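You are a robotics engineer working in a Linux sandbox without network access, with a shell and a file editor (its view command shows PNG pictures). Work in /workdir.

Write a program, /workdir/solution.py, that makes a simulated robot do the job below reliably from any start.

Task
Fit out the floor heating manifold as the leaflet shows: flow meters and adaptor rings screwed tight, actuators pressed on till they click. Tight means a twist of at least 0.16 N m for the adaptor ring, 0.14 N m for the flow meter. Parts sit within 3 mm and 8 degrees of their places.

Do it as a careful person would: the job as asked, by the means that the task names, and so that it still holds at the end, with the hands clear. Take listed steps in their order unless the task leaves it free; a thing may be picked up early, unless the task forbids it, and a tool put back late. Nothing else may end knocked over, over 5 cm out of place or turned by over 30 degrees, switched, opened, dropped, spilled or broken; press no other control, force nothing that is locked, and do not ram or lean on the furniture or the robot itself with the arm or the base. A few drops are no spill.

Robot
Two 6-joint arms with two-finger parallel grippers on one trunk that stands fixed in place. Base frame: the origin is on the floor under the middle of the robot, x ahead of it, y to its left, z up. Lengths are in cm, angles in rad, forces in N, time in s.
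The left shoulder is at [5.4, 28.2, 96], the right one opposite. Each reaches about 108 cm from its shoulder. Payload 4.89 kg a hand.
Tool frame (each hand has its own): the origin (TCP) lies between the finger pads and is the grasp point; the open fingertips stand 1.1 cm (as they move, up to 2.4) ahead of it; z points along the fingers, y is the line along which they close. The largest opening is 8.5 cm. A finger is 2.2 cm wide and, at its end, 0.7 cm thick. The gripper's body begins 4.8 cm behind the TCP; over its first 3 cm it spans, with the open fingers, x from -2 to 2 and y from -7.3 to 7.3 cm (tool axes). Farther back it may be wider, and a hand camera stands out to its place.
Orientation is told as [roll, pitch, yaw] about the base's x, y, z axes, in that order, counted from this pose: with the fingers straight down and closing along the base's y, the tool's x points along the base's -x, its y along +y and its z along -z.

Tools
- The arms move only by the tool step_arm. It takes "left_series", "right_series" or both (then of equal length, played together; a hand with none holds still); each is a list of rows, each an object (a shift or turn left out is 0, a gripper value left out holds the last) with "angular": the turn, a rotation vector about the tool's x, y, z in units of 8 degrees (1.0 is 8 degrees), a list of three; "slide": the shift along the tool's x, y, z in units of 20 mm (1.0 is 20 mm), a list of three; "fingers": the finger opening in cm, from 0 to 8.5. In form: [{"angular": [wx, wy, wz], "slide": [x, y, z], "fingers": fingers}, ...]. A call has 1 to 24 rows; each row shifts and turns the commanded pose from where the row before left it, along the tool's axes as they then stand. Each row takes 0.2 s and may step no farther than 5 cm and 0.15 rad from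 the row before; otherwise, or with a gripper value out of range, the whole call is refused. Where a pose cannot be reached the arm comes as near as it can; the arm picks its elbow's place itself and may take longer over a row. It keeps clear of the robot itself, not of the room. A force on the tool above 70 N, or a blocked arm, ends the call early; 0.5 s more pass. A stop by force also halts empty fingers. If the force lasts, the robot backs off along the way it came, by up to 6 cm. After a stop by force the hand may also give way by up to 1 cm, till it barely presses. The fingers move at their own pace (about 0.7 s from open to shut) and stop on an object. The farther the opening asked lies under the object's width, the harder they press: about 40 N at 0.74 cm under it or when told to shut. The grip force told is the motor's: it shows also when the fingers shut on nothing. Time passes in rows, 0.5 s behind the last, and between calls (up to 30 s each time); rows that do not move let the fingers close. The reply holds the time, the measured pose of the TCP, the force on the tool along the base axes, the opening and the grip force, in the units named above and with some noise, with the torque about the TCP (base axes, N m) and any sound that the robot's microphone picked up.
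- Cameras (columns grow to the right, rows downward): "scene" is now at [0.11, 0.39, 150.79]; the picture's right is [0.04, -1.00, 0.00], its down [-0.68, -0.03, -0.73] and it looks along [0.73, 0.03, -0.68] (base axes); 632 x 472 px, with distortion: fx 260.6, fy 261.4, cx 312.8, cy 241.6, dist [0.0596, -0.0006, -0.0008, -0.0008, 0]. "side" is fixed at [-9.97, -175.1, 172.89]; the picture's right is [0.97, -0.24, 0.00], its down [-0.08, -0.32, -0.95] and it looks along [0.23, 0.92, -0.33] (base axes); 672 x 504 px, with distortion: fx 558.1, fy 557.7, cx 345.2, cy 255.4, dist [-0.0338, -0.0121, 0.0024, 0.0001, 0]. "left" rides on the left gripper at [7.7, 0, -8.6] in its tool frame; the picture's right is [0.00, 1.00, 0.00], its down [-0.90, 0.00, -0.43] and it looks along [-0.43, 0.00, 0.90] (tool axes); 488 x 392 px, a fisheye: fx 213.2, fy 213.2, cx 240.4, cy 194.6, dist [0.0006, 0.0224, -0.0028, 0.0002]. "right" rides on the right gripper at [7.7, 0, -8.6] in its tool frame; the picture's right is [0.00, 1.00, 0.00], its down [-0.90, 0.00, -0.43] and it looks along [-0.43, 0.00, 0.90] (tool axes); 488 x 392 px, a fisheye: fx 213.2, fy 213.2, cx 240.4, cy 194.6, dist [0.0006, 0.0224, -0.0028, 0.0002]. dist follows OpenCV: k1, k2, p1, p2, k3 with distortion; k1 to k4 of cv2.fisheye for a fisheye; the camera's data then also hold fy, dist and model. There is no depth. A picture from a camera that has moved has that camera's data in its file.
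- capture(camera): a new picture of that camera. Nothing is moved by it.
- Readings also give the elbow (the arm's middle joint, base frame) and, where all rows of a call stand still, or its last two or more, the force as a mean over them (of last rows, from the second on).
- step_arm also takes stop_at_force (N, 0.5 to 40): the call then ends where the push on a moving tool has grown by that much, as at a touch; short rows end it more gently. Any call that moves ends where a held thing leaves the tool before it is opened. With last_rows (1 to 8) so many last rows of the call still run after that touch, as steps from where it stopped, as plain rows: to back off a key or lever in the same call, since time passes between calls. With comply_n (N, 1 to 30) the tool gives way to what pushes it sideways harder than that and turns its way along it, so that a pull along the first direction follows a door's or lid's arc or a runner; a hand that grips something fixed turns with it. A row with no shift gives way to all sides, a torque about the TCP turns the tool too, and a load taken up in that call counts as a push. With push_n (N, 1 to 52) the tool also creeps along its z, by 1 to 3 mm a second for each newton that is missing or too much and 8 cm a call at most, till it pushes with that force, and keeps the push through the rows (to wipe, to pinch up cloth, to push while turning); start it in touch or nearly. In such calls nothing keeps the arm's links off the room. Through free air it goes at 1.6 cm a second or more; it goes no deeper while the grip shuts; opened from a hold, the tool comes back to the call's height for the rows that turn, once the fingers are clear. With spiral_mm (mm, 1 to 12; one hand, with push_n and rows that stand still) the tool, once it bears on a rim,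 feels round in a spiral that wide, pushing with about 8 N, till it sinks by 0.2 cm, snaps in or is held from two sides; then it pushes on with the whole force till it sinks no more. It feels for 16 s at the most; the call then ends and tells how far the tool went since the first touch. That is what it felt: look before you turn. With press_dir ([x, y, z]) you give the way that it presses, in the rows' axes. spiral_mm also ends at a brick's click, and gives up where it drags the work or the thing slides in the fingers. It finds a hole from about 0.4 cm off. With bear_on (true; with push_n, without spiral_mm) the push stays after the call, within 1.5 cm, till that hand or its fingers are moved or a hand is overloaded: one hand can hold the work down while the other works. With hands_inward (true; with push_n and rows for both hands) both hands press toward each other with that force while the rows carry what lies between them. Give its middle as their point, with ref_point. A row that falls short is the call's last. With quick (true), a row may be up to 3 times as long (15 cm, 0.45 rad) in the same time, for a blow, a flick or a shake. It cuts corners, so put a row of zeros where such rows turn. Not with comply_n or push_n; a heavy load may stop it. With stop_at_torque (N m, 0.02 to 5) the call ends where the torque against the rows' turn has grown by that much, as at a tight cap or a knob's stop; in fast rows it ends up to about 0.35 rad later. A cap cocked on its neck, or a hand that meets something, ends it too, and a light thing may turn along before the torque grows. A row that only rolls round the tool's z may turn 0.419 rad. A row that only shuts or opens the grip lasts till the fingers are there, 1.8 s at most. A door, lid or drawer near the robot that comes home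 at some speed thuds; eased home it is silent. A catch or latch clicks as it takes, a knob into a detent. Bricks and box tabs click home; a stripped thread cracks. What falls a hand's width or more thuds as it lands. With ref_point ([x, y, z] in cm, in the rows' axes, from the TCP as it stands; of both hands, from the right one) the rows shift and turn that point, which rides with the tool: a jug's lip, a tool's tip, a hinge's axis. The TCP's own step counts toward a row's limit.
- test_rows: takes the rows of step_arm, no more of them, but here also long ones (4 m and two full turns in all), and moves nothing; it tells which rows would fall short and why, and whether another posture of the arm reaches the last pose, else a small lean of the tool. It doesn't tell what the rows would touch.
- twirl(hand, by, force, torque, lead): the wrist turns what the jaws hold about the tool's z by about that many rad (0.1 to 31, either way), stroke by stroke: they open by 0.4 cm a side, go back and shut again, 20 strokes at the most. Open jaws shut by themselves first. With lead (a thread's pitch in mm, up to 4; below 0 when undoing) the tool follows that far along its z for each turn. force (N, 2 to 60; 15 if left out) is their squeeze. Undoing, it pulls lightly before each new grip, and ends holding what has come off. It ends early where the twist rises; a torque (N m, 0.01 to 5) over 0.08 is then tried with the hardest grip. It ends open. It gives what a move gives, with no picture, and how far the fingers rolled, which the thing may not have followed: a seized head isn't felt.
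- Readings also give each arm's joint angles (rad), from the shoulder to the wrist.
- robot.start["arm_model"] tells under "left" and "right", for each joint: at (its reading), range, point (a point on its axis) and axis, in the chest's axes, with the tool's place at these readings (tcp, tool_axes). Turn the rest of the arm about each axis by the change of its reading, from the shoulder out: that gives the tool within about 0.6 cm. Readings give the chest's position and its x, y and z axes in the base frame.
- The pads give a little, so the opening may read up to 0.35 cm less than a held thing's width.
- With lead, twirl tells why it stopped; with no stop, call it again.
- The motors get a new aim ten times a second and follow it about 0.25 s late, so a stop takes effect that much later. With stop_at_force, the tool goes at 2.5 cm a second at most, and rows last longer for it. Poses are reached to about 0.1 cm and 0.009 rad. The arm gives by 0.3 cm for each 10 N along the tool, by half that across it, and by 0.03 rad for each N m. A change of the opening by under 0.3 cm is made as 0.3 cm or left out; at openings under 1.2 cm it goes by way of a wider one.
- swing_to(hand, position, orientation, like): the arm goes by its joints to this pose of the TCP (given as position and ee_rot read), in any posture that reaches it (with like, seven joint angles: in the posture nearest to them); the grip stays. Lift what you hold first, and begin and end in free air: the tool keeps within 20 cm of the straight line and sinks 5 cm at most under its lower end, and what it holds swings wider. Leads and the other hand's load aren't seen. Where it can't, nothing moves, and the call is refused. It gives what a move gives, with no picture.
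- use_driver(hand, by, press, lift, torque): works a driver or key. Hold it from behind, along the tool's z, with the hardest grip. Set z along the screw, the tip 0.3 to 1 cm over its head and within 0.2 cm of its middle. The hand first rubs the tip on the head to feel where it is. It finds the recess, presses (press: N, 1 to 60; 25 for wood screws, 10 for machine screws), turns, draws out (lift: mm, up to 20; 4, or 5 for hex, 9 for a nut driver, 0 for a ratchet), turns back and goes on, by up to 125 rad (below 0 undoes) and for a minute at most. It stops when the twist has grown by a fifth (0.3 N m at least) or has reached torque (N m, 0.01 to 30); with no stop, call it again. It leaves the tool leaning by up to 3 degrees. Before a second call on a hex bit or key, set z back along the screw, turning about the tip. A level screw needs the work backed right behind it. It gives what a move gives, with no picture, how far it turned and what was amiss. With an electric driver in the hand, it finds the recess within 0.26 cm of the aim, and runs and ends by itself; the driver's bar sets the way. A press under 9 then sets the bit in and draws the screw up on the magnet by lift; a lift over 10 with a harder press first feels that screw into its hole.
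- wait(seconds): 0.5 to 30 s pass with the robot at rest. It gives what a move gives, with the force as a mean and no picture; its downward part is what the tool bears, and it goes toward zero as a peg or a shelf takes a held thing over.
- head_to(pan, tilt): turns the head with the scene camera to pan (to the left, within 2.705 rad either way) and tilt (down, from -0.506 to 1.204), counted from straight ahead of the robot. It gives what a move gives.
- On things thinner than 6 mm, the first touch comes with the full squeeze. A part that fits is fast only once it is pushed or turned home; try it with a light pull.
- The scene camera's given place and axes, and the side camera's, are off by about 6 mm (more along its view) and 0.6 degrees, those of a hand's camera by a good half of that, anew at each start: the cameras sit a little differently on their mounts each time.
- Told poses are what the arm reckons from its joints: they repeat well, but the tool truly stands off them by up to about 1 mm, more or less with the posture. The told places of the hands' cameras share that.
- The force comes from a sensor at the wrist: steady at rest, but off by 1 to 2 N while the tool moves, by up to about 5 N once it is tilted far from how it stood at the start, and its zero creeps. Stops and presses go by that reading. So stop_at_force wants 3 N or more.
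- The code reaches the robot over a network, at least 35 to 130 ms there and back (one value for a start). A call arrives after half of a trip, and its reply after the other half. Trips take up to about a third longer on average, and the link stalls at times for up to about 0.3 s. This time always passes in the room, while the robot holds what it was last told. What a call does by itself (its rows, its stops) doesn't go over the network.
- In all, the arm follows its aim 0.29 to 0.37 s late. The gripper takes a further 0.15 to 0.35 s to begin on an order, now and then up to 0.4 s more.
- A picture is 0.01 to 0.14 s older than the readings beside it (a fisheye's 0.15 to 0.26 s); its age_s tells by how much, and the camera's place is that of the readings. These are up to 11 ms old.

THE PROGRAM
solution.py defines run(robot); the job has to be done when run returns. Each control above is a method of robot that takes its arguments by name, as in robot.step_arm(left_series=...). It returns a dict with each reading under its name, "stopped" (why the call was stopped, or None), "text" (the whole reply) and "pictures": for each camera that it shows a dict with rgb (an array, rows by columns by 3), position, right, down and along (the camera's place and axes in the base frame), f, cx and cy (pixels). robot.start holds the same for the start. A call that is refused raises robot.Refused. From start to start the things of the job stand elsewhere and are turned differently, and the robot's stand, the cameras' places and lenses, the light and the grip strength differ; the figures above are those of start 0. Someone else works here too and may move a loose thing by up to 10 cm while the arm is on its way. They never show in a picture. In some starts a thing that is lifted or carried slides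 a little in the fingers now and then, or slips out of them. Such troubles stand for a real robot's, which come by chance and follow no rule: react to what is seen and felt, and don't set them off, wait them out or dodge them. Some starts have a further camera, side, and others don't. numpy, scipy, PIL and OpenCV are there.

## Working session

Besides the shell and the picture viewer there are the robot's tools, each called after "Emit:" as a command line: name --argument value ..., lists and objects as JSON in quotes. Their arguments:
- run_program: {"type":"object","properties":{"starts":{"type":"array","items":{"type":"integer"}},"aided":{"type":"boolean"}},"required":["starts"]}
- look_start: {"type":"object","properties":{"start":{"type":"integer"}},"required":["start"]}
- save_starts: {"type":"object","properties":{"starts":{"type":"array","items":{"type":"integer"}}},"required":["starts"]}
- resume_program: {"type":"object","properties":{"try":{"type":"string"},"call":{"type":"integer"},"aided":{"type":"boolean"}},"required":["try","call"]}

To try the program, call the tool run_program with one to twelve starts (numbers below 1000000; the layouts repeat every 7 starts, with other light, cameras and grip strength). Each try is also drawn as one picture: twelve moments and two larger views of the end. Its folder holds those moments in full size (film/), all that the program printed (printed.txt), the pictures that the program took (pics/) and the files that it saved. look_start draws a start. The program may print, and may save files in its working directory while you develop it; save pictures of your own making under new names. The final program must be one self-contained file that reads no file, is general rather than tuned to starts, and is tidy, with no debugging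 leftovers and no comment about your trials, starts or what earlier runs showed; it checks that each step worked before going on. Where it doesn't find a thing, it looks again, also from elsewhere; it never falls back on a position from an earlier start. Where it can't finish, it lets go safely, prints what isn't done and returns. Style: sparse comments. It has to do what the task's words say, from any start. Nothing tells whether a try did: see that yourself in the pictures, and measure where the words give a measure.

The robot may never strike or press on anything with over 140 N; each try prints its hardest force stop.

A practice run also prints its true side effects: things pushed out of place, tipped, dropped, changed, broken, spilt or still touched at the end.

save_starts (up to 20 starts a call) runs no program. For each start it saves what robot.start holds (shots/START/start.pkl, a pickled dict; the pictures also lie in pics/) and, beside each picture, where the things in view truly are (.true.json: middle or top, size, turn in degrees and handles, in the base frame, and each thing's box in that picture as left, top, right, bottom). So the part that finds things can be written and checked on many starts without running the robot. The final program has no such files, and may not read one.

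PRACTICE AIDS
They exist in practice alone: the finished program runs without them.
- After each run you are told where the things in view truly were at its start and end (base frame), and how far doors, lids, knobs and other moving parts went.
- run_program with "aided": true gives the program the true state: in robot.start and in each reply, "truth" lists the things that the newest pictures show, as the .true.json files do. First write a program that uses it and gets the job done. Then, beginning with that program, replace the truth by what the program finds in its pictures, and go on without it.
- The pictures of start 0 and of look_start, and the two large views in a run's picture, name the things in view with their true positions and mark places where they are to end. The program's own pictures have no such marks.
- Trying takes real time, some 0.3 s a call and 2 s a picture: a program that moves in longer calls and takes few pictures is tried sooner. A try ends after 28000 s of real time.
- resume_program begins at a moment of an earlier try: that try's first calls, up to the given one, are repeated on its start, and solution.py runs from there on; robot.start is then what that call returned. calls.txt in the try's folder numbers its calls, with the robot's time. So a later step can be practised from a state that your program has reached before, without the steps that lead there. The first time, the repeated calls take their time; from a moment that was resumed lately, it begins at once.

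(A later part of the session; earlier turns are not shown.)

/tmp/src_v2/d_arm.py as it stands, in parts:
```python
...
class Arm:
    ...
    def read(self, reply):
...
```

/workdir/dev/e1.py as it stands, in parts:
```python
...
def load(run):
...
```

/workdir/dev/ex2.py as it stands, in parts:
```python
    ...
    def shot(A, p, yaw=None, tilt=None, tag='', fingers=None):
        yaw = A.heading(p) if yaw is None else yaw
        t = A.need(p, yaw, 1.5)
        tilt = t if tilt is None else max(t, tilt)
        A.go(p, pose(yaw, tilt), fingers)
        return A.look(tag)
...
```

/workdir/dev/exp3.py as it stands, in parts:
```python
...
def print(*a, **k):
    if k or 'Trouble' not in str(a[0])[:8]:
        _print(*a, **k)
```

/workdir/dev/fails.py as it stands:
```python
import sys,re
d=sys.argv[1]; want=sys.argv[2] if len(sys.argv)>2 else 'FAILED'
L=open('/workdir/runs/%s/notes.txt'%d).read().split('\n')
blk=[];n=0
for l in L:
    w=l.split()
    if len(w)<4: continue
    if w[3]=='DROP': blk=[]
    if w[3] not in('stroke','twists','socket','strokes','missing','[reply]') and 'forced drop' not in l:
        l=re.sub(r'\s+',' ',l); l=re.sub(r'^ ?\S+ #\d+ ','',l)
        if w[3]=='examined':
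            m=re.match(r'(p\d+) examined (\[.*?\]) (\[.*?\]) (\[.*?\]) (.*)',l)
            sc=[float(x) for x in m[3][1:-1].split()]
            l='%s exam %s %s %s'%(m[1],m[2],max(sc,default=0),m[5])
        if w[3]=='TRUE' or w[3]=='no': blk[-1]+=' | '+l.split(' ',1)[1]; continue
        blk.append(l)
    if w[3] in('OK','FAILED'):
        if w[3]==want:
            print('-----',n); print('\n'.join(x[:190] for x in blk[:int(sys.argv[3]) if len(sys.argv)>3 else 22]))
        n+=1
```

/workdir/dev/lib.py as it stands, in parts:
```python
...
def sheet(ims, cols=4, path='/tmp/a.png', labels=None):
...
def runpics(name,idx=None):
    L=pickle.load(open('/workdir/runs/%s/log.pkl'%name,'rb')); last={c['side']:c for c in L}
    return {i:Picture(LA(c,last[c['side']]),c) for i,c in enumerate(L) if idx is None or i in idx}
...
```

```bash
cd /workdir; for s in 41 43 45 46; do echo "=========== $s"; python dev/fails.py 021_start$s FAILED 26; done
```

```text
=========== 41
----- 10
p264 DROP adaptor ring 0.58 [69.44 29.62 83.59]
p274 candidates [0.52 0.54 0.56 1.07 1.12]
p277 exam [ 59.87 -20.7 75.84] 0.38 adaptor ring [ 58.48 -21.76 75.97] [ 0.99 0.01 -0.13] | TRUE [16.68 53.96 -0.94] tilt 0 yaw -85.0
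p280 exam [107.17 -34. 75.84] 0.5 adaptor ring [109.15 -34.58 75.83] [-0.24 -0.97 0.1 ] | TRUE [-32.82 67.69 -1.02] tilt 0 yaw -85.0
p283 exam [ 59.87 -25.5 75.84] 0.37 adaptor ring [ 58.33 -24.91 75.87] [ 1. -0.02 -0.03] | TRUE [16.82 57.13 -0.94] tilt 0 yaw -85.0
p292 candidates [0.46 0.46 0.49 0.54 0.55]
p295 exam [106.87 -39.4 75.84] 0.44 adaptor ring [106.92 -40.24 76.41] [-0.66 0.02 -0.75] | TRUE [-30.19 72.42 -0.8 ] tilt 0 yaw -85.0
p298 exam [107.38 -42.29 75.84] 0.46 adaptor ring [108.65 -43.64 75.88] [ 0.1 0.99 -0.04] | TRUE [-32.64 74.9 -0.94] tilt 0 yaw -85.0
p301 exam [ 59.63 -17.4 75.84] 0.42 adaptor ring [ 58.56 -16.7 76.03] [ 0.98 -0.01 -0.2 ] | TRUE [16.61 48.91 -0.94] tilt 0 yaw -85.0
p311 candidates [0.5 0.52 0.6 0.61 0.99]
p314 exam [108. -20.33 75.84] 0.37 adaptor ring [109.89 -20.52 75.22] [-0.27 0.61 0.74] | TRUE [-33.53 52.14 -1.03] tilt 0 yaw -85.0
p317 exam [ 76.5 -10.5 74.88] 0.35 adaptor ring [ 77.01 -11.79 75.83] [-0. 1. 0.05] | TRUE [-0.91 43.04 -0.98] tilt 0 yaw -85.0
p320 exam [ 88.3 -10.93 75.84] 0.33 adaptor ring [88.2 -9.87 75.89] [ 0.06 -1. -0.05] | TRUE [-12.16 43.01 -0.94] tilt 0 yaw -85.0
p320 found adaptor ring [109.15 -34.58 75.83] 0.5
p320 rearrange 1.47 1.63 right 1.94 1.9 0.76 0.75 [ 69.58 -27.47 77.37]
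p321 locate adaptor ring 0.73 [ 1. -0.2 0. ]
p321 at grip [-0. 0.01 7.04] [-0.3 2.1 1.6]
p321 TROUBLE the fingers met something on their way to the adaptor ring
p331 candidates [0.53 0.54 0.56 1. 1.1 ]
p334 exam [107.47 -33.7 75.84] 0.4 adaptor ring [109.3 -34.8 75.95] [-0.99 0.04 -0.11] | TRUE [-32.25 66.96 -0.95] tilt 0 yaw -85.0
p337 exam [ 59.87 -20.5 75.84] 0.38 adaptor ring [ 58.5 -21.5 75.97] [ 0.99 0.01 -0.14] | TRUE [16.66 53.68 -0.94] tilt 0 yaw -85.0
p340 exam [107.17 -39.3 75.84] 0.49 adaptor ring [106.12 -40.12 75.83] [ 1. -0.04 0.04] | TRUE [-30.97 72.36 -0.97] tilt 0 yaw -85.0
p349 candidates [0.48 0.49 0.52 0.53 1. ]
p352 exam [ 59.63 -16.8 75.84] 0.43 adaptor ring [ 58.61 -16.96 76.04] [ 0.98 -0.01 -0.22] | TRUE [16.57 49.17 -0.93] tilt 0 yaw -85.0
p355 exam [108. -20.33 75.84] 0.36 adaptor ring [109.37 -18.47 75.91] [ 0.86 -0.51 -0.07] | TRUE [-34.08 51.16 -0.94] tilt 0 yaw -85.0
p358 exam [ 59.63 -32.5 75.84] 0.34 adaptor ring [ 58.64 -33.31 76.27] [-0.86 0.01 -0.5 ] | TRUE [18.28 65.5 -0.89] tilt 0 yaw -85.0
----- 15
p519 DROP blue thermometer 0.0 [ 94.06 -19.33 88.52]
p529 candidates [0.22 0.23 0.25 0.25 0.78]
p532 exam [ 95.31 -18.7 77.83] 0.91 blue thermometer [ 94.3 -19.29 76.77] [0.67 0.41 0.62] | TRUE [-0. 0.02 0.1 ] tilt 51 yaw -120.0
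p532 found blue thermometer [ 94.3 -19.29 76.77] 0.91
p532 TROUBLE no blue thermometer can be got at
p542 candidates [0.22 0.22 0.24 0.26 0.63]
p545 exam [ 95.31 -18.7 77.83] 0.78 blue thermometer [ 94.31 -19.3 76.76] [0.66 0.4 0.63] | TRUE [-0. 0.03 0.11] tilt 51 yaw -120.0
p545 found blue thermometer [ 94.31 -19.3 76.76] 0.78
p545 TROUBLE no blue thermometer can be got at
p555 candidates [0.25 0.26 0.26 0.27 0.5 ]
p558 exam [ 95.31 -18.7 77.83] 0.63 blue thermometer [ 94.3 -19.27 76.79] [0.66 0.41 0.63] | TRUE [0. 0. 0.08] tilt 51 yaw -120.0
p567 candidates [0.24 0.24 0.26 0.28 0.4 ]
p577 candidates [0.26 0.27 0.27 0.28 0.45]
p577 found blue thermometer [ 94.3 -19.27 76.79] 0.63
p577 TROUBLE no blue thermometer can be got at
p577 FAILED blue thermometer
=========== 43
----- 5
p134 DROP locking collar -0.55 [ 72.39 -28.76 82.51]
p144 candidates [0.2 0.21 0.35 0.95 0.95]
p147 exam [ 81.3 -30.8 75.06] 1.11 locking collar [ 81.32 -30.69 76.16] [ 0. 0. -1.] | TRUE [0.08 0.09 0.04] tilt 180 yaw -99.0
p147 found locking collar [ 81.32 -30.69 76.16] 1.11
p147 rearrange 3.14 1.57 right 1.26 3.4 0.8 0.77 [ 72.67 -35. 76.75]
p148 locate locking collar 1.17 [0.1 0.1 0. ]
p148 at grip [0.02 0.01 0.01] [ 0.4 -1.2 0.6]
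p151 exam [ 71. -35. 75.6] 1.13 locking collar [ 72.16 -35.02 75.73] [-1. 0. 0.02] | TRUE [ 0.04 0.12 -0.06] tilt 90 yaw -90.0
p151 found locking collar [ 72.16 -35.02 75.73] 1.13
p151 rearrange 1.55 0.0 right 1.08 3.4 0.77 0.78 [ 72.55 -43.27 76.65]
p152 locate locking collar 1.13 [0. 0. 0.]
p152 at grip [ 0.04 -0. 0.04] [ 0.7 -0.4 0.1]
p152 TROUBLE the locking collar slipped out of the fingers
p162 candidates [0.2 0.2 0.2 0.22 0.38]
p171 candidates [0.13 0.15 0.16 0.33 0.39]
p174 exam [ 78.9 -20.5 75.6] 0.26 locking collar [ 79.22 -22.31 78.26] [-0.99 0.15 -0.03] | TRUE [12.37 24.64 8.17] tilt 0 yaw -157.0
p184 candidates [0.16 0.16 0.18 0.31 0.43]
p184 TROUBLE no locking collar is to be seen
p194 candidates [0.2 0.21 0.21 0.26 0.39]
p203 candidates [0.15 0.16 0.19 0.32 0.39]
p206 exam [ 78.9 -20.5 75.6] 0.27 locking collar [ 79.15 -22.36 78.27] [-0.98 0.19 -0.03] | TRUE [12.43 24.66 8.16] tilt 0 yaw -157.0
p216 candidates [0.15 0.16 0.16 0.31 0.42]
p216 TROUBLE no locking collar is to be seen
p216 FAILED locking collar
----- 9
p289 DROP valve insert -0.51 [67.97 22.9 88.72]
p299 candidates [0.48 0.63 0.66 0.68 0.78]
p302 exam [77.38 26.48 74.94] 1.13 valve insert [78.75 27.05 74.75] [-0.92 -0.36 0.17] | TRUE [ 0.02 0.1 -0. ] tilt 84 yaw -66.0
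p302 found valve insert [78.75 27.05 74.75] 1.13
p302 rearrange 1.4 0.0 left 1.86 2.08 0.75 0.65 [72.48 53.54 77.43]
p303 locate valve insert 1.28 [0. 0. 0.]
p303 at grip [-0.04 -0.04 -0.03] [-0.6 0.4 2.4]
p306 exam [71. 53. 75.46] 1.37 valve insert [71.02 53.08 73.96] [0. 0. 1.] | TRUE [-0.02 0.02 0.04] tilt 0 yaw -69.0
p306 found valve insert [71.02 53.08 73.96] 1.37
p306 plan valve insert left 0.0 tilt 0.0 1.0
p307 locate valve insert 1.27 [0. 0. 0.]
p307 at grip [-0.08 0.07 -0. ] [0.7 0.7 1.1]
p307 TROUBLE the valve insert slipped out of the fingers
p317 candidates [0.47 0.48 0.65 0.66 0.71]
p320 exam [80.7 24.3 75.46] 0.11 valve insert [78.56 23.8 75.27] [ 0.01 0.99 -0.14] | TRUE [ 0.93 -16.79 8.44] tilt 0 yaw -124.0
p323 exam [82.2 17.7 75.46] 0.53 valve insert [81.33 17.37 73.97] [ 0.26 -0.33 0.91] | TRUE [-2.22 -8.39 8.17] tilt 0 yaw -124.0
p326 exam [ 89.18 -12.98 74.94] 0.23 valve insert [ 89.44 -15.43 79.05] [-0.07 0.68 -0.73] | TRUE [-9.84 16.9 5.54] tilt 0 yaw -149.0
p335 candidates [0.35 0.41 0.47 0.63 0.69]
p338 exam [93.8 17.9 75.46] 0.4 valve insert [92.29 17.22 73.5 ] [ 0.01 -0.1 0.99] | TRUE [-12.8 -8.57 8.51] tilt 0 yaw -124.0
p341 exam [93. 14.2 75.46] 0.28 valve insert [92.14 15.05 74.44] [0.06 0.57 0.82] | TRUE [-12.73 -7.4 7.83] tilt 0 yaw -124.0
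p344 exam [ 79.5 -11. 75.46] 0.18 valve insert [ 80.52 -11.27 75.08] [0.04 0.81 0.58] | TRUE [-1.09 12.56 7.55] tilt 0 yaw -149.0
p354 candidates [0.35 0.48 0.58 0.63 0.69]
p357 exam [92.7 -0.24 74.94] 0.53 valve insert [93.38 0.28 74.7 ] [-0.3 -0.86 0.42] | TRUE [-13.43 3.5 8.17] tilt 0 yaw -149.0
p360 exam [ 61.7 -52.1 75.46] 0.61 valve insert [ 59.74 -52.04 74.74] [0.98 0.04 0.19] | TRUE [ 0.59 -0.42 -1.44] tilt 180 yaw 175.0
p363 exam [ 81.72 -10.78 74.94] 0.46 valve insert [ 84.54 -10.51 76.49] [-0.51 -0.43 -0.74] | TRUE [-4.27 13.65 8.13] tilt 0 yaw -149.0
p363 found valve insert [ 59.74 -52.04 74.74] 0.61
=========== 45
----- 15
p479 DROP actuator -0.32 [100.17 29.13 82.86]
p489 candidates [0.45 0.48 0.62 1.03 1.08]
p492 exam [105.55 29.3 76.14] 1.07 actuator [102.93 29.29 76.23] [ 1. 0.05 -0.02] | TRUE [-0.11 -0.02 0.02] tilt 90 yaw -87.0
p492 found actuator [102.93 29.29 76.23] 1.07
p492 rearrange 1.59 1.57 left 0.86 4.2 0.49 0.51 [71. 36.64 76.78]
p493 locate actuator 1.12 [0. 0. 0.]
p493 at grip [-0.03 0.01 0.02] [-1.8 0.4 1.5]
p493 TROUBLE the actuator slipped out of the fingers
p503 candidates [0.39 0.45 0.61 0.78 0.79]
p506 exam [92.9 57.65 76.14] 1.08 actuator [92.47 59.92 76.33] [ 0.12 -0.99 -0.04] | TRUE [ 0.01 -0.05 -0.02] tilt 90 yaw -172.0
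p506 found actuator [92.47 59.92 76.33] 1.08
p506 rearrange 1.61 0.0 left 1.14 4.2 0.83 0.78 [70.18 50.7 77.26]
p507 locate actuator 0.95 [0. 0.1 0. ]
p507 at grip [-0.09 0.06 0.02] [-0.5 0.5 1.1]
p510 exam [71. 51. 76.63] 1.06 actuator [71.13 51.08 74.04] [0. 0. 1.] | TRUE [-0.03 -0.08 -0.03] tilt 0 yaw -68.0
p510 found actuator [71.13 51.08 74.04] 1.06
p510 plan actuator left 0.04 tilt 0.0 1.0
p511 locate actuator 1.15 [0. 0. 0.]
p511 at grip [ 0.04 -0. 0.06] [-1. 0.6 2. ]
p512 hold -0.2 0.61
p512 put [ 0.03 -0.06 -0.09] [-1.4 0.6 3.1] TRUE [-0.09 -0.04 -0.06] tilt 0 yaw -128.0
p513 touch [ 0.07 -0.01 0.06] [-1.5 0.7 3.5]
p513 press [ 0.06 0. -0.07] [-5. 3. 34.] True TRUE [-0.04 0.01 -0.02] tilt 1 yaw -128.0
p514 verify 0.1 1.34 TRUE [-0.04 0.01 -0.02] tilt 0 yaw -128.0
p514 OK actuator
p514 TROUBLE no actuator can be got at
=========== 46
----- 9
p242 DROP valve insert 0.0 [84.16 4.77 86.15]
p252 candidates [0.5 0.51 0.55 0.77 0.95]
p255 exam [84.3 1.96 75.03] 0.96 valve insert [84.02 3.28 74.84] [-0.01 -0.98 0.17] | TRUE [ 0.09 0.19 -0.1 ] tilt 84 yaw -165.0
p255 found valve insert [84.02 3.28 74.84] 0.96
p255 TROUBLE no valve insert can be got at
p265 candidates [0.46 0.52 0.53 0.54 0.8 ]
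p268 exam [84.3 1.96 75.03] 0.81 valve insert [84.15 3.42 74.85] [ 0.01 -0.99 0.1 ] | TRUE [-0.07 0.07 -0.01] tilt 84 yaw -165.0
p268 found valve insert [84.15 3.42 74.85] 0.81
p268 TROUBLE no valve insert can be got at
p278 candidates [0.52 0.52 0.52 0.54 0.63]
p281 exam [84.3 1.96 75.03] 0.67 valve insert [84.16 3.37 74.84] [ 0.02 -0.99 0.14] | TRUE [-0.09 0.12 -0.05] tilt 84 yaw -165.0
p284 exam [ 82.1 -20.7 75.55] 0.32 valve insert [ 82.15 -20.25 74.05] [0. 0. 1.] | TRUE [-2.75 2.75 7.95] tilt 0 yaw -141.0
p287 exam [ 93.18 -20.72 75.03] 0.49 valve insert [ 94.3 -20.17 73.71] [-0.18 -0.05 0.98] | TRUE [-14.63 2.74 8.32] tilt 0 yaw -141.0
p296 candidates [0.37 0.4 0.43 0.44 0.49]
p299 exam [ 88.98 -44.38 75.03] 0.0 valve insert [ 89.17 -44.54 75. ] [ 0.83 -0.55 0.02] | TRUE [-11.02 27.87 8.47] tilt 0 yaw -141.0
p302 exam [ 76.1 -20.8 75.55] 0.25 valve insert [ 80.11 -20.73 75.2 ] [-0.99 0.09 -0.07] | TRUE [0.78 3.1 8.4 ] tilt 0 yaw -141.0
p305 exam [ 89.46 -40.4 75.03] 0.16 valve insert [ 88.26 -38.94 74.54] [ 0.61 -0.01 0.79] | TRUE [-9.78 21.46 7.77] tilt 0 yaw -141.0
p315 candidates [0.34 0.35 0.4 0.48 0.49]
p315 found valve insert [84.16 3.37 74.84] 0.67
p315 rearrange 1.43 1.57 left 2.76 3.0 0.21 0.15 [71.49 29.56 77.15]
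p316 locate valve insert 0.68 [-0.3 0. 0. ]
p316 at grip [0.09 0.03 2.17] [ 3.3 -1.1 -0.1]
p316 TROUBLE the fingers met something on their way to the valve insert
p316 FAILED valve insert
----- 13
p390 DROP actuator -0.37 [98.7 20. 83.81]
p400 candidates [0.49 0.55 0.59 0.64 0.86]
p403 exam [107.62 -42.52 76.15] 0.34 actuator [107.55 -43.01 75.34] [ 0.61 -0.1 0.79] | TRUE [-29.63 25.77 8.83] tilt 0 yaw -97.0
p406 exam [107.7 -48.5 76.64] 0.35 actuator [107.28 -48.43 79.23] [ 0. 0. -1.] | TRUE [-27.78 30.93 9.56] tilt 0 yaw -97.0
p409 exam [ 90.9 -33.7 79.24] 0.28 actuator [ 94.46 -34.5 81.64] [-0.67 0.07 -0.74] | TRUE [-13.22 16.82 6.47] tilt 0 yaw -97.0
p418 candidates [0.46 0.46 0.55 0.59 0.64]
p421 exam [105.78 -54.62 76.15] 0.45 actuator [103.3 -56.11 76.39] [ 0.38 0.92 -0.05] | TRUE [-24.78 36.22 9.95] tilt 0 yaw -97.0
p424 exam [ 86.25 -74.6 76.15] 0.34 actuator [ 86.1 -73.13 75.93] [-0. -0.89 0.45] | TRUE [-6.59 57.94 9.11] tilt 0 yaw -97.0
p427 exam [ 99.85 -74.7 76.15] 0.46 actuator [101.44 -73.91 76.15] [-0.03 -1. 0.05] | TRUE [-21.87 59. 9.93] tilt 0 yaw -97.0
p437 candidates [0.47 0.47 0.57 0.6 0.67]
p440 exam [107.88 -54.02 76.15] 0.25 actuator [107.99 -55.06 76.15] [-0.02 1. 0.05] | TRUE [-28.45 34.98 9.92] tilt 0 yaw -97.0
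p443 exam [83.35 -2.4 76.15] 0.48 actuator [83.27 -3.68 76.54] [-0.01 1. 0. ] | TRUE [ 5.35 11.39 0.05] tilt 0 yaw -93.0
p446 exam [104.4 -47.5 76.64] 0.45 actuator [105.62 -48.98 76.15] [0.2 0.98 0.03] | TRUE [-26.63 28.94 9.97] tilt 0 yaw -97.0
p446 TROUBLE no actuator is to be seen
p456 candidates [0.49 0.56 0.59 0.64 0.84]
p459 exam [107.1 -42.1 76.64] 0.35 actuator [105.27 -42.84 76.16] [ 0.98 -0.2 -0. ] | TRUE [-28.3 25.86 10.05] tilt 0 yaw -97.0
p462 exam [107.7 -48.5 76.64] 0.39 actuator [104.08 -49.19 76.48] [ 0.98 -0.2 -0.07] | TRUE [-27.11 32.21 9.91] tilt 0 yaw -97.0
p465 exam [ 91.5 -34. 79.24] 0.3 actuator [ 91.97 -35.49 78.75] [-0.04 1. 0.01] | TRUE [-12.38 15.4 7.42] tilt 0 yaw -97.0
p474 candidates [0.45 0.47 0.56 0.59 0.64]
p477 exam [105.5 -52.3 76.64] 0.29 actuator [106.33 -54.23 76.15] [0.06 1. 0.02] | TRUE [-26.99 34.14 10.01] tilt 0 yaw -97.0
p480 exam [ 99.75 -74.7 76.15] 0.46 actuator [101.5 -73.92 76.15] [-0.03 -1. 0.04] | TRUE [-21.92 59.01 9.94] tilt 0 yaw -97.0
p483 exam [105.78 -54.62 76.15] 0.46 actuator [103.34 -56.15 76.46] [ 0.37 0.92 -0.07] | TRUE [-24.81 36.26 9.91] tilt 0 yaw -97.0
p493 candidates [0.47 0.47 0.57 0.63 0.68]
p496 exam [83.65 -2.4 76.15] 0.41 actuator [83.63 -3.82 76.14] [0.01 0.99 0.11] | TRUE [ 4.95 11.55 0.17] tilt 0 yaw -93.0
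p499 exam [107.95 -74.7 76.15] 0.48 actuator [108.73 -73.84 76.15] [ 0.08 -1. 0.03] | TRUE [-29.44 58.92 9.98] tilt 0 yaw -97.0
p502 exam [104.4 -47.5 76.64] 0.43 actuator [106.21 -48.06 79.23] [ 0. 0. -1.] | TRUE [-26.71 30.56 9.56] tilt 0 yaw -97.0
```

```bash
cd /workdir; grep -n "actuator" runs/021_start45/notes.txt | cut -c1-170 | head -70; grep -n "" runs/021_start45/notes.txt | tail -60 | cut -c1-170
```

```text
6:  70.5 #41 p21 found actuator [86.7  34.   74.04] 1.2
7:  70.5 #41 p21 found actuator [89.   24.   74.04] 1.2
18:  70.5 #41 p21 found actuator [99.7  29.5  74.04] 0.91
343:2472.9 #1002 p304 missing valve insert adaptor ring actuator
345:2518.7 #1008 p307 examined [88.5  33.2  76.63] [1.17] [0.] actuator [88.42 33.41 74.04] [0. 0. 1.]
347:2518.7 #1008 p307 found actuator [88.42 33.41 74.04] 1.17
351:2565.4 #1022 p313 examined [89.5  15.2  76.63] [0.9] [0.] actuator [89.49 15.31 74.04] [0. 0. 1.]
353:2565.4 #1022 p313 found actuator [89.49 15.31 74.04] 0.9
556:4052.9 #1592 p460 plan actuator left 0.08 tilt 0.06 1.0
557:4056.3 #1594 p461 locate actuator 1.1 [0. 0. 0.]
559:4067.7 #1599 p461 DROP actuator -0.0 [88.08 32.86 81.53]
561:4094.4 #1620 p471 missing actuator
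563:4140.2 #1626 p474 examined [89.2  31.8  76.63] [1.17] [0.] actuator [89.3  31.71 74.04] [0. 0. 1.]
565:4140.2 #1626 p474 found actuator [89.3  31.71 74.04] 1.17
566:4140.2 #1626 p474 plan actuator left 0.07 tilt 0.06 1.0
567:4147.5 #1628 p475 locate actuator 1.11 [0. 0. 0.]
579:4185.2 #1644 p478 OK actuator
580:4185.2 #1644 p478 plan actuator left 0.38 tilt 0.24 1.0
581:4194.7 #1647 p479 locate actuator 0.9 [-0.1  0.1  0. ]
583:4206.4 #1652 p479 DROP actuator -0.32 [100.17  29.13  82.86]
585:4233.5 #1673 p489 missing actuator
587:4273.5 #1679 p492 examined [105.55  29.3   76.14] [1.07] [1.59] actuator [102.93  29.29  76.23] [ 1.    0.05 -0.02]
589:4273.5 #1679 p492 found actuator [102.93  29.29  76.23] 1.07
591:4281.9 #1681 p493 locate actuator 1.12 [0. 0. 0.]
594:4296.2 #1686 p493 TROUBLE the actuator slipped out of the fingers
595:4321.8 #1706 p503 missing actuator
597:4366.6 #1712 p506 examined [92.9  57.65 76.14] [1.08] [1.61] actuator [92.47 59.92 76.33] [ 0.12 -0.99 -0.04]
599:4366.6 #1712 p506 found actuator [92.47 59.92 76.33] 1.08
601:4377.7 #1715 p507 locate actuator 0.95 [0.  0.1 0. ]
603:4418.2 #1731 p510 examined [71.   51.   76.63] [1.06] [0.] actuator [71.13 51.08 74.04] [0. 0. 1.]
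605:4418.2 #1731 p510 found actuator [71.13 51.08 74.04] 1.06
606:4418.2 #1731 p510 plan actuator left 0.04 tilt 0.0 1.0
607:4424.4 #1733 p511 locate actuator 1.15 [0. 0. 0.]
619:4456.2 #1748 p514 OK actuator
620:4456.2 #1748 p514 TROUBLE no actuator can be got at
621:4512.1 #1768 p524 missing actuator
623:4552.3 #1774 p527 examined [89.5  15.2  76.63] [0.69] [0.] actuator [89.52 15.28 74.04] [0. 0. 1.]
625:4577.0 #1781 p530 examined [ 87.5  -29.    79.23] [0.27] [1.66] actuator [ 89.13 -26.32  79.14] [-0.27 -0.96 -0.09]
627:4603.9 #1788 p533 examined [83.75  7.1  76.14] [0.36] [1.58] actuator [87.29  7.03 76.16] [-1.   -0.02 -0.  ]
630:4732.4 #1820 p545 examined [92.9   7.6  76.63] [0.35] [1.54] actuator [94.82  6.17 76.14] [-1.    0.09  0.03]
632:4758.2 #1827 p548 examined [ 91.25 -10.8   76.14] [0.38] [1.52] actuator [ 89.43 -11.69  76.13] [-0.09  0.99  0.05]
634:4782.9 #1834 p551 examined [92.55 -8.5  76.14] [0.21] [2.64] actuator [92.89 -9.28 79.36] [-0.02 -0.48 -0.88]
637:4808.5 #1851 p561 found actuator [89.52 15.28 74.04] 0.69
638:4808.5 #1851 p561 TROUBLE no actuator can be got at
639:4855.4 #1867 p571 missing actuator
641:4898.9 #1873 p574 examined [ 87.5  -29.    79.23] [0.27] [1.61] actuator [ 89.39 -30.07  78.91] [-0.96  0.29 -0.04]
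643:4924.2 #1880 p577 examined [89.5  15.2  76.63] [0.58] [0.] actuator [89.52 15.29 74.04] [0. 0. 1.]
645:4949.0 #1888 p580 examined [83.45  7.1  76.14] [0.4] [2.07] actuator [80.95  7.59 78.12] [ 0.88  0.01 -0.48]
648:5081.5 #1920 p592 examined [ 91.35 -10.5   76.14] [0.36] [1.52] actuator [ 89.53 -11.62  76.13] [-0.08  1.    0.05]
650:5105.9 #1928 p595 examined [92.9   7.6  76.63] [0.32] [1.53] actuator [94.83  6.18 76.13] [-0.99  0.11  0.04]
652:5132.7 #1936 p598 examined [92.22 -7.42 76.14] [0.23] [1.59] actuator [ 89.72 -10.34  76.22] [ 0.95  0.31 -0.02]
655:5204.1 #1960 p611 examined [ 83.45 -10.3   76.14] [0.4] [1.19] actuator [83.22 -8.56 76.35] [ 0.   -0.93  0.38]
657:5227.5 #1967 p614 examined [ 77.65 -10.3   76.14] [0.35] [1.49] actuator [74.95 -9.92 76.13] [ 1.   -0.01  0.08]
659:5227.5 #1967 p614 found actuator [89.52 15.29 74.04] 0.58
660:5227.5 #1967 p614 TROUBLE no actuator can be got at
661:5281.7 #1986 p624 missing actuator
663:5321.1 #1992 p627 examined [ 87.2  -29.    79.23] [0.25] [1.54] actuator [ 89.88 -31.45  78.73] [-0.51  0.86  0.03]
665:5347.9 #2000 p630 examined [83.45  7.1  76.14] [0.27] [1.66] actuator [87.43  7.55 76.54] [-0.99 -0.09 -0.09]
667:5374.1 #2008 p633 examined [ 83.45 -10.    76.14] [0.37] [1.17] actuator [83.21 -8.62 75.97] [ 0.   -0.92  0.39]
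670:5500.2 #2039 p645 examined [92.9   7.7  76.63] [0.35] [1.56] actuator [94.8   6.4  76.14] [-1.    0.1   0.01]
672:5526.1 #2047 p648 examined [92.22 -7.42 76.14] [0.18] [1.59] actuator [ 89.73 -10.05  76.24] [ 0.96  0.29 -0.02]
674:5539.4 #2053 p651 examined [ 91.85 -10.5   76.14] [0.32] [2.43] actuator [92.81 -9.95 79.57] [ 0.   -0.65 -0.76]
677:5609.4 #2076 p664 examined [89.5  15.2  76.63] [0.48] [0.] actuator [89.53 15.28 74.04] [0. 0. 1.]
679:5631.8 #2083 p667 examined [ 77.65 -10.3   76.14] [0.35] [1.5] actuator [ 74.96 -10.59  76.13] [ 1.   -0.01  0.07]
681:5631.8 #2083 p667 TROUBLE no actuator is to be seen
682:5631.8 #2083 p667 FAILED actuator
643:4924.2 #1880 p577 examined [89.5  15.2  76.63] [0.58] [0.] actuator [89.52 15.29 74.04] [0. 0. 1.]
644:4924.2 #1880 p577     TRUE [-0.12  0.01 -0.03] tilt 0 yaw -73.0
645:4949.0 #1888 p580 examined [83.45  7.1  76.14] [0.4] [2.07] actuator [80.95  7.59 78.12] [ 0.88  0.01 -0.48]
646:4949.0 #1888 p580     TRUE [ 6.18  7.67 -0.28] tilt 0 yaw -73.0
647:5033.4 #1913 p589 candidates [0.35 0.36 0.36 0.48 0.51]
648:5081.5 #1920 p592 examined [ 91.35 -10.5   76.14] [0.36] [1.52] actuator [ 89.53 -11.62  76.13] [-0.08  1.    0.05]
649:5081.5 #1920 p592     TRUE [-9.82  1.54  9.94] tilt 0 yaw -121.0
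650:5105.9 #1928 p595 examined [92.9   7.6  76.63] [0.32] [1.53] actuator [94.83  6.18 76.13] [-0.99  0.11  0.04]
651:5105.9 #1928 p595     TRUE [-2.86  8.83  0.37] tilt 0 yaw -73.0
652:5132.7 #1936 p598 examined [92.22 -7.42 76.14] [0.23] [1.59] actuator [ 89.72 -10.34  76.22] [ 0.95  0.31 -0.02]
653:5132.7 #1936 p598     TRUE [-12.69   2.04  10.03] tilt 0 yaw -121.0
654:5159.1 #1953 p608 candidates [0.41 0.42 0.44 0.47 0.65]
655:5204.1 #1960 p611 examined [ 83.45 -10.3   76.14] [0.4] [1.19] actuator [83.22 -8.56 76.35] [ 0.   -0.93  0.38]
656:5204.1 #1960 p611     TRUE [-3.73  3.46  8.88] tilt 0 yaw -121.0
657:5227.5 #1967 p614 examined [ 77.65 -10.3   76.14] [0.35] [1.49] actuator [74.95 -9.92 76.13] [ 1.   -0.01  0.08]
658:5227.5 #1967 p614     TRUE [1.97 2.45 9.87] tilt 0 yaw -121.0
659:5227.5 #1967 p614 found actuator [89.52 15.29 74.04] 0.58
660:5227.5 #1967 p614 TROUBLE no actuator can be got at
661:5281.7 #1986 p624 missing actuator
662:5281.7 #1986 p624 candidates [0.4  0.4  0.45 0.48 0.61]
663:5321.1 #1992 p627 examined [ 87.2  -29.    79.23] [0.25] [1.54] actuator [ 89.88 -31.45  78.73] [-0.51  0.86  0.03]
664:5321.1 #1992 p627     TRUE [-9.06 21.73  7.38] tilt 0 yaw -121.0
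665:5347.9 #2000 p630 examined [83.45  7.1  76.14] [0.27] [1.66] actuator [87.43  7.55 76.54] [-0.99 -0.09 -0.09]
666:5347.9 #2000 p630     TRUE [4.54 7.97 0.29] tilt 0 yaw -73.0
667:5374.1 #2008 p633 examined [ 83.45 -10.    76.14] [0.37] [1.17] actuator [83.21 -8.62 75.97] [ 0.   -0.92  0.39]
668:5374.1 #2008 p633     TRUE [-3.72  3.5   9.23] tilt 0 yaw -121.0
669:5454.1 #2032 p642 candidates [0.32 0.34 0.36 0.41 0.5 ]
670:5500.2 #2039 p645 examined [92.9   7.7  76.63] [0.35] [1.56] actuator [94.8   6.4  76.14] [-1.    0.1   0.01]
671:5500.2 #2039 p645     TRUE [-2.82  8.64  0.44] tilt 0 yaw -73.0
672:5526.1 #2047 p648 examined [92.22 -7.42 76.14] [0.18] [1.59] actuator [ 89.73 -10.05  76.24] [ 0.96  0.29 -0.02]
673:5526.1 #2047 p648     TRUE [-12.7    1.79  10.02] tilt 0 yaw -121.0
674:5539.4 #2053 p651 examined [ 91.85 -10.5   76.14] [0.32] [2.43] actuator [92.81 -9.95 79.57] [ 0.   -0.65 -0.76]
675:5539.4 #2053 p651     TRUE [-13.32   4.14   8.6 ] tilt 0 yaw -121.0
676:5566.2 #2070 p661 candidates [0.34 0.39 0.43 0.45 0.64]
677:5609.4 #2076 p664 examined [89.5  15.2  76.63] [0.48] [0.] actuator [89.53 15.28 74.04] [0. 0. 1.]
678:5609.4 #2076 p664     TRUE [-0.13  0.02 -0.03] tilt 0 yaw -73.0
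679:5631.8 #2083 p667 examined [ 77.65 -10.3   76.14] [0.35] [1.5] actuator [ 74.96 -10.59  76.13] [ 1.   -0.01  0.07]
680:5631.8 #2083 p667     TRUE [1.95 3.13 9.88] tilt 0 yaw -121.0
681:5631.8 #2083 p667 TROUBLE no actuator is to be seen
682:5631.8 #2083 p667 FAILED actuator
683:5640.9 #2085 p667 plan blue thermometer right 0.13 tilt 0.12 1.0
684:5643.9 #2087 p668 locate blue thermometer 1.1 [-0.1  0.   0. ]
685:5649.8 #2089 p668 at grip [ 0.01  0.01 -0.05] [-0.5  2.2  2.7]
686:5655.0 #2092 p668 DROP blue thermometer -0.33 [ 87.38 -28.14  87.  ]
687:5657.9 #2094 p668 TROUBLE forced drop
688:5681.7 #2113 p678 missing blue thermometer
689:5681.7 #2113 p678 candidates [0.22 0.22 0.26 0.26 0.93]
690:5727.5 #2119 p681 examined [ 87.69 -28.2   77.94] [1.09] [0.9] blue thermometer [ 89.03 -28.46  76.9 ] [-0.74  0.27  0.62]
691:5727.5 #2119 p681     TRUE [-0.02  0.01 -0.02] tilt 51 yaw -94.0
692:5727.5 #2119 p681 found blue thermometer [ 89.03 -28.46  76.9 ] 1.09
693:5727.5 #2119 p681 plan blue thermometer right 0.16 tilt 0.12 1.0
694:5737.0 #2122 p682 locate blue thermometer 1.25 [ 0.3 -0.1  0. ]
695:5742.3 #2124 p682 at grip [-0.02  0.03  0.01] [-0.2  1.7  1.5]
696:5750.3 #2128 p683 hold -0.35 0.8
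697:5750.3 #2128 p683 socket [-0.02  0.02] 0.75
698:5754.2 #2129 p683     [reply] stopped in row 15 (right hand): the force on the tool changed by as much as was asked; the commanded pose now  
699:5754.2 #2129 p683 put [ 0.02 -0.   -0.11] [-0.3  2.   2.5] TRUE [-0.08 -0.02 -0.28] tilt 0 yaw -37.0
700:5757.8 #2132 p684 verify -0.1 1.16 TRUE [-0.05  0.01 -0.14] tilt 0 yaw -37.0
701:5757.8 #2132 p684 OK blue thermometer
702:5762.2 #2133 p684 end 1498.47
```

```bash
cd /workdir; sed -n 325,356p runs/021_start45/notes.txt | cut -c1-190; cat > /tmp/v.py <<'EOF'
exec(open('/workdir/dev/lib.py').read())
idx=[288,289,290,291,292,293,294,295,296,300,302,311,312,313,525,526]
P=runpics('021_start45',idx)
for i in idx:
    c=P[i].shot
    print(i,c['t'],c['side'],c['p'].round(1),[(t['name'][-8:],t['centre']) for t in c['truth'] if 'actuator' in t['name']])
sheet([P[i].shot['rgb'] for i in (293,294,296,311,312,313)],3,labels=(293,294,296,311,312,313))
EOF
python /tmp/v.py
```

```text
2173.7 #900 p257 examined [89.36 66.1  75.01] [0.2] [1.54] valve insert [90.7  66.72 74.97] [-1.    0.02  0.03]
2173.7 #900 p257     TRUE [  3.5  -51.25  -1.41] tilt 180 yaw -122.0
2245.1 #925 p266 candidates [0.5  0.5  0.55 0.61 0.8 ]
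2282.9 #932 p269 examined [94.2   7.   75.54] [0.19] [2.21] valve insert [93.13  6.92 76.31] [-0.34 -0.73 -0.59]
2282.9 #932 p269     TRUE [-13.11  -7.33   8.08] tilt 0 yaw 176.0
2291.0 #933 p269     [reply] None heard: thud, thud
2306.6 #939 p272 examined [ 87.44 -24.7   75.01] [0.] [1.46] valve insert [ 87.89 -23.73  74.83] [-0.11 -0.99  0.11]
2306.6 #939 p272     TRUE [-8.22 17.71  8.5 ] tilt 0 yaw 59.0
2330.5 #946 p275 examined [ 85.46 -35.5   75.01] [0.17] [1.61] valve insert [ 83.14 -39.27  77.71] [ 0.5   0.86 -0.04]
2330.5 #946 p275     TRUE [-20.19  21.68  -2.65] tilt 84 yaw -99.0
2354.6 #963 p285 candidates [0.48 0.49 0.5  0.84 0.87]
2396.4 #969 p288 examined [95.16 66.1  75.01] [0.23] [1.47] valve insert [98.44 67.83 74.84] [-0.99 -0.01  0.1 ]
2396.4 #969 p288     TRUE [-17.45 -69.32   8.5 ] tilt 0 yaw 176.0
2419.1 #976 p291 examined [81.08 65.78 75.01] [0.25] [1.12] valve insert [80.66 65.05 74.76] [0.02 0.9  0.44]
2419.1 #976 p291     TRUE [ -1.2  -67.9    8.09] tilt 0 yaw 176.0
2443.4 #983 p294 examined [75.06 66.1  75.01] [0.23] [1.65] valve insert [72.55 66.58 75.2 ] [ 1.   -0.03 -0.08]
2443.4 #983 p294     TRUE [  5.45 -68.03   8.41] tilt 0 yaw 176.0
2443.4 #983 p294 TROUBLE no valve insert is to be seen
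2472.9 #1002 p304 missing valve insert adaptor ring actuator
2472.9 #1002 p304 candidates [0.92 1.07 1.09 1.09 1.09]
2518.7 #1008 p307 examined [88.5  33.2  76.63] [1.17] [0.] actuator [88.42 33.41 74.04] [0. 0. 1.]
2518.7 #1008 p307     TRUE [-0.02 -0.01 -0.03] tilt 0 yaw -86.0
2518.7 #1008 p307 found actuator [88.42 33.41 74.04] 1.17
2541.7 #1015 p310 examined [85.6  39.8  74.99] [1.06] [0.] adaptor ring [85.66 39.91 74.04] [0. 0. 1.]
2541.7 #1015 p310     TRUE [-0.06 -0.01 -0.09] tilt 0 yaw -27.0
2541.7 #1015 p310 found adaptor ring [85.66 39.91 74.04] 1.06
2565.4 #1022 p313 examined [89.5  15.2  76.63] [0.9] [0.] actuator [89.49 15.31 74.04] [0. 0. 1.]
2565.4 #1022 p313     TRUE [-0.09 -0.01 -0.03] tilt 0 yaw -73.0
2565.4 #1022 p313 found actuator [89.49 15.31 74.04] 0.9
2584.9 #1029 p316 examined [ 63.7  -16.4   75.54] [1.04] [1.42] valve insert [ 65.21 -16.4   74.83] [-0.98  0.1   0.15]
2584.9 #1029 p316     TRUE [-0.03 -0.05 -0.05] tilt 84 yaw -99.0
2584.9 #1029 p316 found valve insert [ 65.21 -16.4   74.83] 1.04
288 2396.4 left [87.7 60.3 84.8] [('actuator', [99.6, 29.5, 76.6]), ('actuator', [88.4, 33.4, 76.6]), ('actuator', [89.4, 15.3, 76.6])]
289 2408.1 left [76.4 65.4 84.7] [('actuator', [99.6, 29.5, 76.6]), ('actuator', [88.4, 33.4, 76.6]), ('actuator', [89.4, 15.3, 76.6])]
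290 2413.7 left [80.5 65.4 82.5] [('actuator', [99.6, 29.5, 76.6]), ('actuator', [88.4, 33.4, 76.6]), ('actuator', [89.4, 15.3, 76.6])]
291 2419.1 left [82.1 64.4 83.3] [('actuator', [99.6, 29.5, 76.6]), ('actuator', [88.4, 33.4, 76.6]), ('actuator', [89.4, 15.3, 76.6])]
292 2432.2 left [74.8 69.2 84.7] [('actuator', [99.6, 29.5, 76.6]), ('actuator', [88.4, 33.4, 76.6]), ('actuator', [89.4, 15.3, 76.6])]
293 2437.8 left [74.6 65.8 82.5] [('actuator', [99.6, 29.5, 76.6]), ('actuator', [88.4, 33.4, 76.6]), ('actuator', [89.4, 15.3, 76.6])]
294 2443.4 left [73.2 62.7 84.7] [('actuator', [99.6, 29.5, 76.6]), ('actuator', [88.4, 33.4, 76.6]), ('actuator', [89.4, 15.3, 76.6])]
295 2458.2 right [ 73.  -43.   98.9] [('actuator', [99.6, 29.5, 76.6]), ('actuator', [88.4, 33.4, 76.6]), ('actuator', [89.4, 15.3, 76.6])]
296 2458.2 left [73.  42.9 99.1] [('actuator', [99.6, 29.5, 76.6]), ('actuator', [88.4, 33.4, 76.6]), ('actuator', [89.4, 15.3, 76.6])]
300 2463.2 left [90.  19.  97.9] [('actuator', [99.6, 29.5, 76.6]), ('actuator', [88.4, 33.4, 76.6]), ('actuator', [89.4, 15.3, 76.6])]
302 2465.5 left [ 73.9  17.  101.1] [('actuator', [99.6, 29.5, 76.6]), ('actuator', [88.4, 33.4, 76.6]), ('actuator', [89.4, 15.3, 76.6])]
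311 2556.2 left [90.4 19.8 87.9] [('actuator', [99.6, 29.5, 76.6]), ('actuator', [88.4, 33.4, 76.6]), ('actuator', [89.4, 15.3, 76.6])]
312 2560.8 left [84.8 15.9 87.9] [('actuator', [99.6, 29.5, 76.6]), ('actuator', [88.4, 33.4, 76.6]), ('actuator', [89.4, 15.3, 76.6])]
313 2565.4 left [83.7 12.8 92.4] [('actuator', [99.6, 29.5, 76.6]), ('actuator', [88.4, 33.4, 76.6]), ('actuator', [89.4, 15.3, 76.6])]
525 4543.2 left [90.4 19.8 87.9] [('actuator', [79.5, -1.5, 86.2]), ('actuator', [79.5, -7.5, 86.2]), ('actuator', [89.4, 15.3, 76.6])]
526 4547.8 left [84.8 15.9 87.9] [('actuator', [79.5, -1.5, 86.2]), ('actuator', [79.5, -7.5, 86.2]), ('actuator', [89.4, 15.3, 76.6])]
```

View /tmp/a.png

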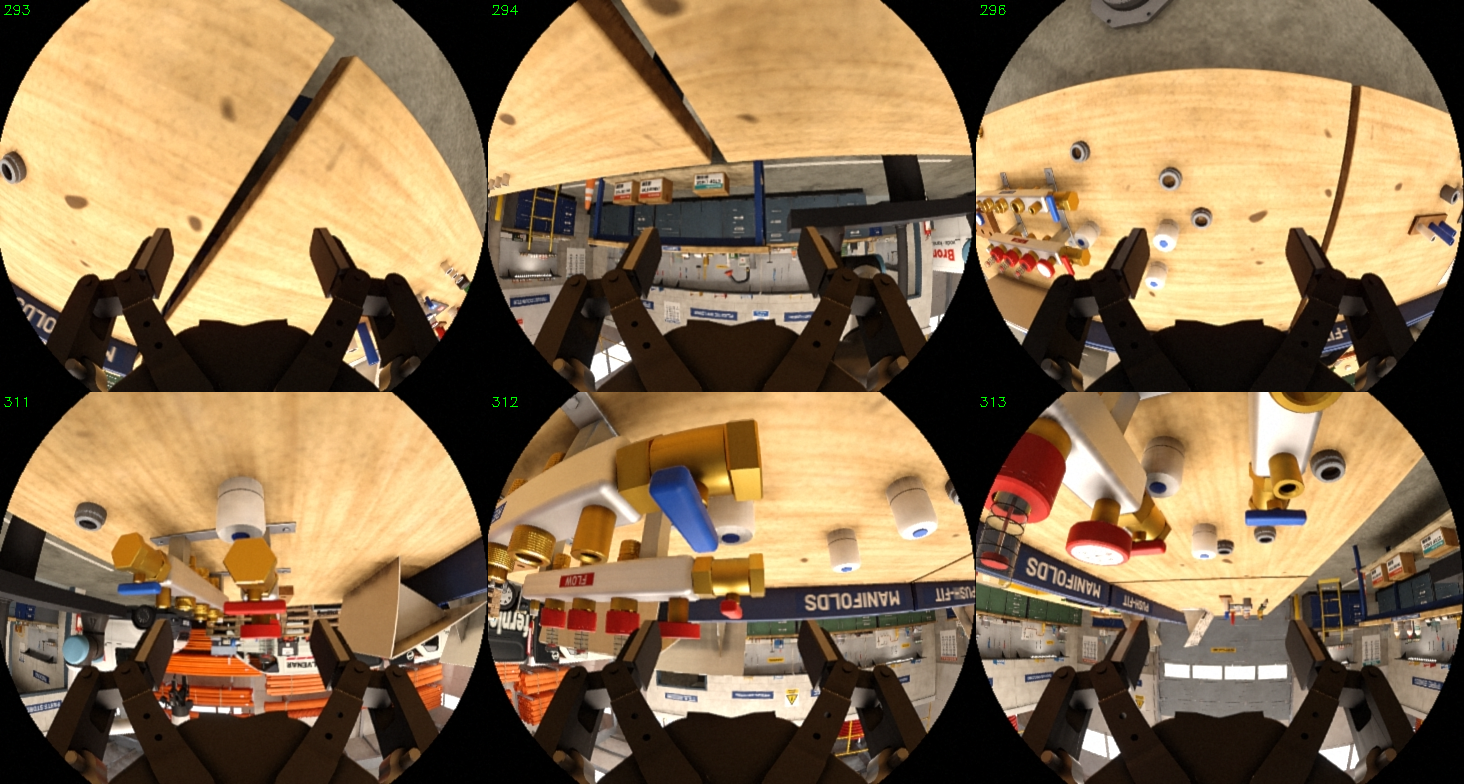

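```bash
cd /workdir; sed -n 308,331p runs/021_start45/notes.txt | cut -c1-170; cat > /tmp/v.py <<'EOF'
import pickle,numpy as np
L=pickle.load(open('/workdir/runs/021_start45/log.pkl','rb'))
prev=None
for i in range(225,280):
    c=L[i]; cur=sorted((t['name'][-8:],tuple(t['centre'])) for t in c['truth'] if t['centre'][2]<80)
    if cur!=prev: print(i,round(c['t']),c['side'],c['p'].round(0),[x for x in cur if not prev or x not in prev])
    prev=cur
EOF
python /tmp/v.py
```

```text
2009.6 #836 p234 locate valve insert 1.39 [0. 0. 0.]
2016.2 #838 p234 at grip [0.04 0.02 0.02] [-2.7  1.3  1.4]
2027.2 #842 p234     [reply] stopped in row 13 (left hand): the force on the tool changed by as much as was asked; the commanded pose now l 
2044.8 #851 p237 examined [71.   51.   75.54] [1.49] [0.] valve insert [70.91 50.96 74.04] [0. 0. 1.]
2044.8 #851 p237     TRUE [-0.01 -0.06 -0.04] tilt 0 yaw -75.0
2044.8 #851 p237 found valve insert [70.91 50.96 74.04] 1.49
2044.8 #851 p237 plan valve insert left 0.01 tilt 0.0 1.0
2050.4 #853 p238 locate valve insert 1.32 [-0.1  0.   0. ]
2056.7 #855 p238 at grip [0.06 0.03 0.01] [-1.   1.2  1. ]
2062.1 #858 p238 DROP valve insert -0.65 [71.48 51.27 81.73]
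2064.8 #860 p238 TROUBLE forced drop
2088.1 #879 p248 missing valve insert
2088.1 #879 p248 candidates [0.4  0.45 0.46 0.5  0.57]
2124.9 #885 p251 examined [81.   12.   75.54] [0.18] [1.28] valve insert [77.23  9.68 74.8 ] [0.93 0.23 0.28]
2124.9 #885 p251     TRUE [  0.87 -11.52   8.27] tilt 0 yaw 176.0
2150.3 #893 p254 examined [ 82.2  -11.1   75.54] [0.27] [0.67] valve insert [ 81.5  -10.86  74.55] [ 0.58 -0.22  0.78]
2150.3 #893 p254     TRUE [-2.88  3.69  7.78] tilt 0 yaw 59.0
2173.7 #900 p257 examined [89.36 66.1  75.01] [0.2] [1.54] valve insert [90.7  66.72 74.97] [-1.    0.02  0.03]
2173.7 #900 p257     TRUE [  3.5  -51.25  -1.41] tilt 180 yaw -122.0
2245.1 #925 p266 candidates [0.5  0.5  0.55 0.61 0.8 ]
2282.9 #932 p269 examined [94.2   7.   75.54] [0.19] [2.21] valve insert [93.13  6.92 76.31] [-0.34 -0.73 -0.59]
2282.9 #932 p269     TRUE [-13.11  -7.33   8.08] tilt 0 yaw 176.0
2291.0 #933 p269     [reply] None heard: thud, thud
2306.6 #939 p272 examined [ 87.44 -24.7   75.01] [0.] [1.46] valve insert [ 87.89 -23.73  74.83] [-0.11 -0.99  0.11]
225 1922 left [64.  1. 82.] [('actuator', (86.5, 34.1, 76.6)), ('actuator', (88.9, 24.1, 76.6)), ('actuator', (99.6, 29.5, 76.6)), ('e insert', (64.6, 37.5, 75.0)), ('e insert', (64.8, 1.0, 75.0)), ('rmometer', (87.8, -29.0, 76.2)), ('tor ring', (72.2, 17.7, 74.9)), ('tor ring', (78.0, 34.8, 74.9)), ('tor ring', (82.3, 42.9, 74.9))]
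228 1966 right [63. -2. 84.] [('e insert', (69.0, -1.1, 75.5))]
232 1995 right [79. -1. 89.] []
235 2036 left [70. 54. 82.] [('e insert', (70.9, 50.9, 75.5))]
239 2073 right [ 73. -43.  99.] [('e insert', (79.3, 48.0, 73.6))]
240 2073 left [73. 43. 99.] [('e insert', (79.4, 48.0, 73.6))]
241 2076 right [ 90. -43.  98.] [('e insert', (79.6, 47.3, 73.6))]
243 2078 right [ 90. -19.  98.] [('e insert', (80.0, 46.5, 73.6))]
244 2078 left [90. 19. 98.] [('e insert', (80.0, 46.4, 73.6))]
245 2081 right [ 74. -17. 101.] [('e insert', (80.2, 45.7, 73.6))]
246 2081 left [ 74.  17. 101.] [('e insert', (80.2, 45.6, 73.6))]
247 2084 right [ 84. -20.  99.] [('e insert', (80.8, 44.5, 73.6)), ('tor ring', (82.7, 42.3, 74.9))]
248 2084 left [84. 20. 99.] [('e insert', (80.8, 44.4, 73.6))]
249 2115 left [82. 17. 90.] [('actuator', (87.5, 33.5, 76.6)), ('e insert', (84.6, 34.4, 73.6)), ('tor ring', (85.6, 39.9, 74.9))]
250 2119 left [76. 13. 88.] [('actuator', (88.2, 33.3, 76.6)), ('e insert', (85.3, 33.0, 73.6))]
251 2125 left [78. 11. 88.] [('actuator', (88.4, 33.4, 76.6)), ('e insert', (86.0, 31.1, 73.6))]
252 2139 right [ 78. -11.  88.] [('actuator', (89.0, 23.6, 76.6)), ('e insert', (87.9, 26.6, 73.6))]
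253 2147 right [ 83. -16.  90.] [('actuator', (89.6, 21.0, 76.6)), ('e insert', (89.1, 23.9, 73.6))]
254 2150 right [ 81. -13.  90.] [('actuator', (89.9, 20.0, 76.6)), ('e insert', (89.5, 23.0, 73.6))]
255 2164 left [84. 65. 83.] [('actuator', (90.0, 16.0, 76.6)), ('e insert', (91.2, 18.8, 73.6))]
256 2169 left [89. 66. 82.] [('actuator', (89.5, 15.3, 76.6)), ('e insert', (92.0, 17.1, 73.7))]
257 2174 left [88. 61. 85.] [('actuator', (89.4, 15.3, 76.6)), ('e insert', (92.7, 15.5, 73.6))]
258 2186 right [ 74. -13.  84.] [('e insert', (94.7, 11.5, 73.6))]
259 2189 right [74. -2. 88.] [('e insert', (95.2, 10.4, 73.6))]
260 2197 left [74. 14. 87.] [('e insert', (96.8, 7.5, 73.6))]
261 2206 right [ 85. -12.  87.] [('e insert', (98.3, 4.6, 73.6))]
262 2209 right [85. -1. 90.] [('e insert', (98.9, 3.5, 73.6))]
263 2218 left [83. 16. 88.] [('e insert', (100.1, 0.6, 73.6))]
264 2227 right [ 90. -16.  87.] [('e insert', (101.4, -2.2, 73.7))]
265 2236 right [92. -2. 93.] [('e insert', (102.7, -5.0, 73.6))]
266 2245 left [88. 13. 91.] [('e insert', (104.1, -8.1, 73.6))]
267 2273 left [90. 11. 91.] [('e insert', (108.1, -17.3, 73.6))]
268 2274 left [90. 11. 91.] [('e insert', (108.3, -17.9, 73.6))]
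269 2283 left [86.  9. 92.] [('e insert', (109.7, -20.8, 73.6))]
270 2296 right [ 88. -24.  82.] [('e insert', (63.7, -16.3, 75.0))]
```

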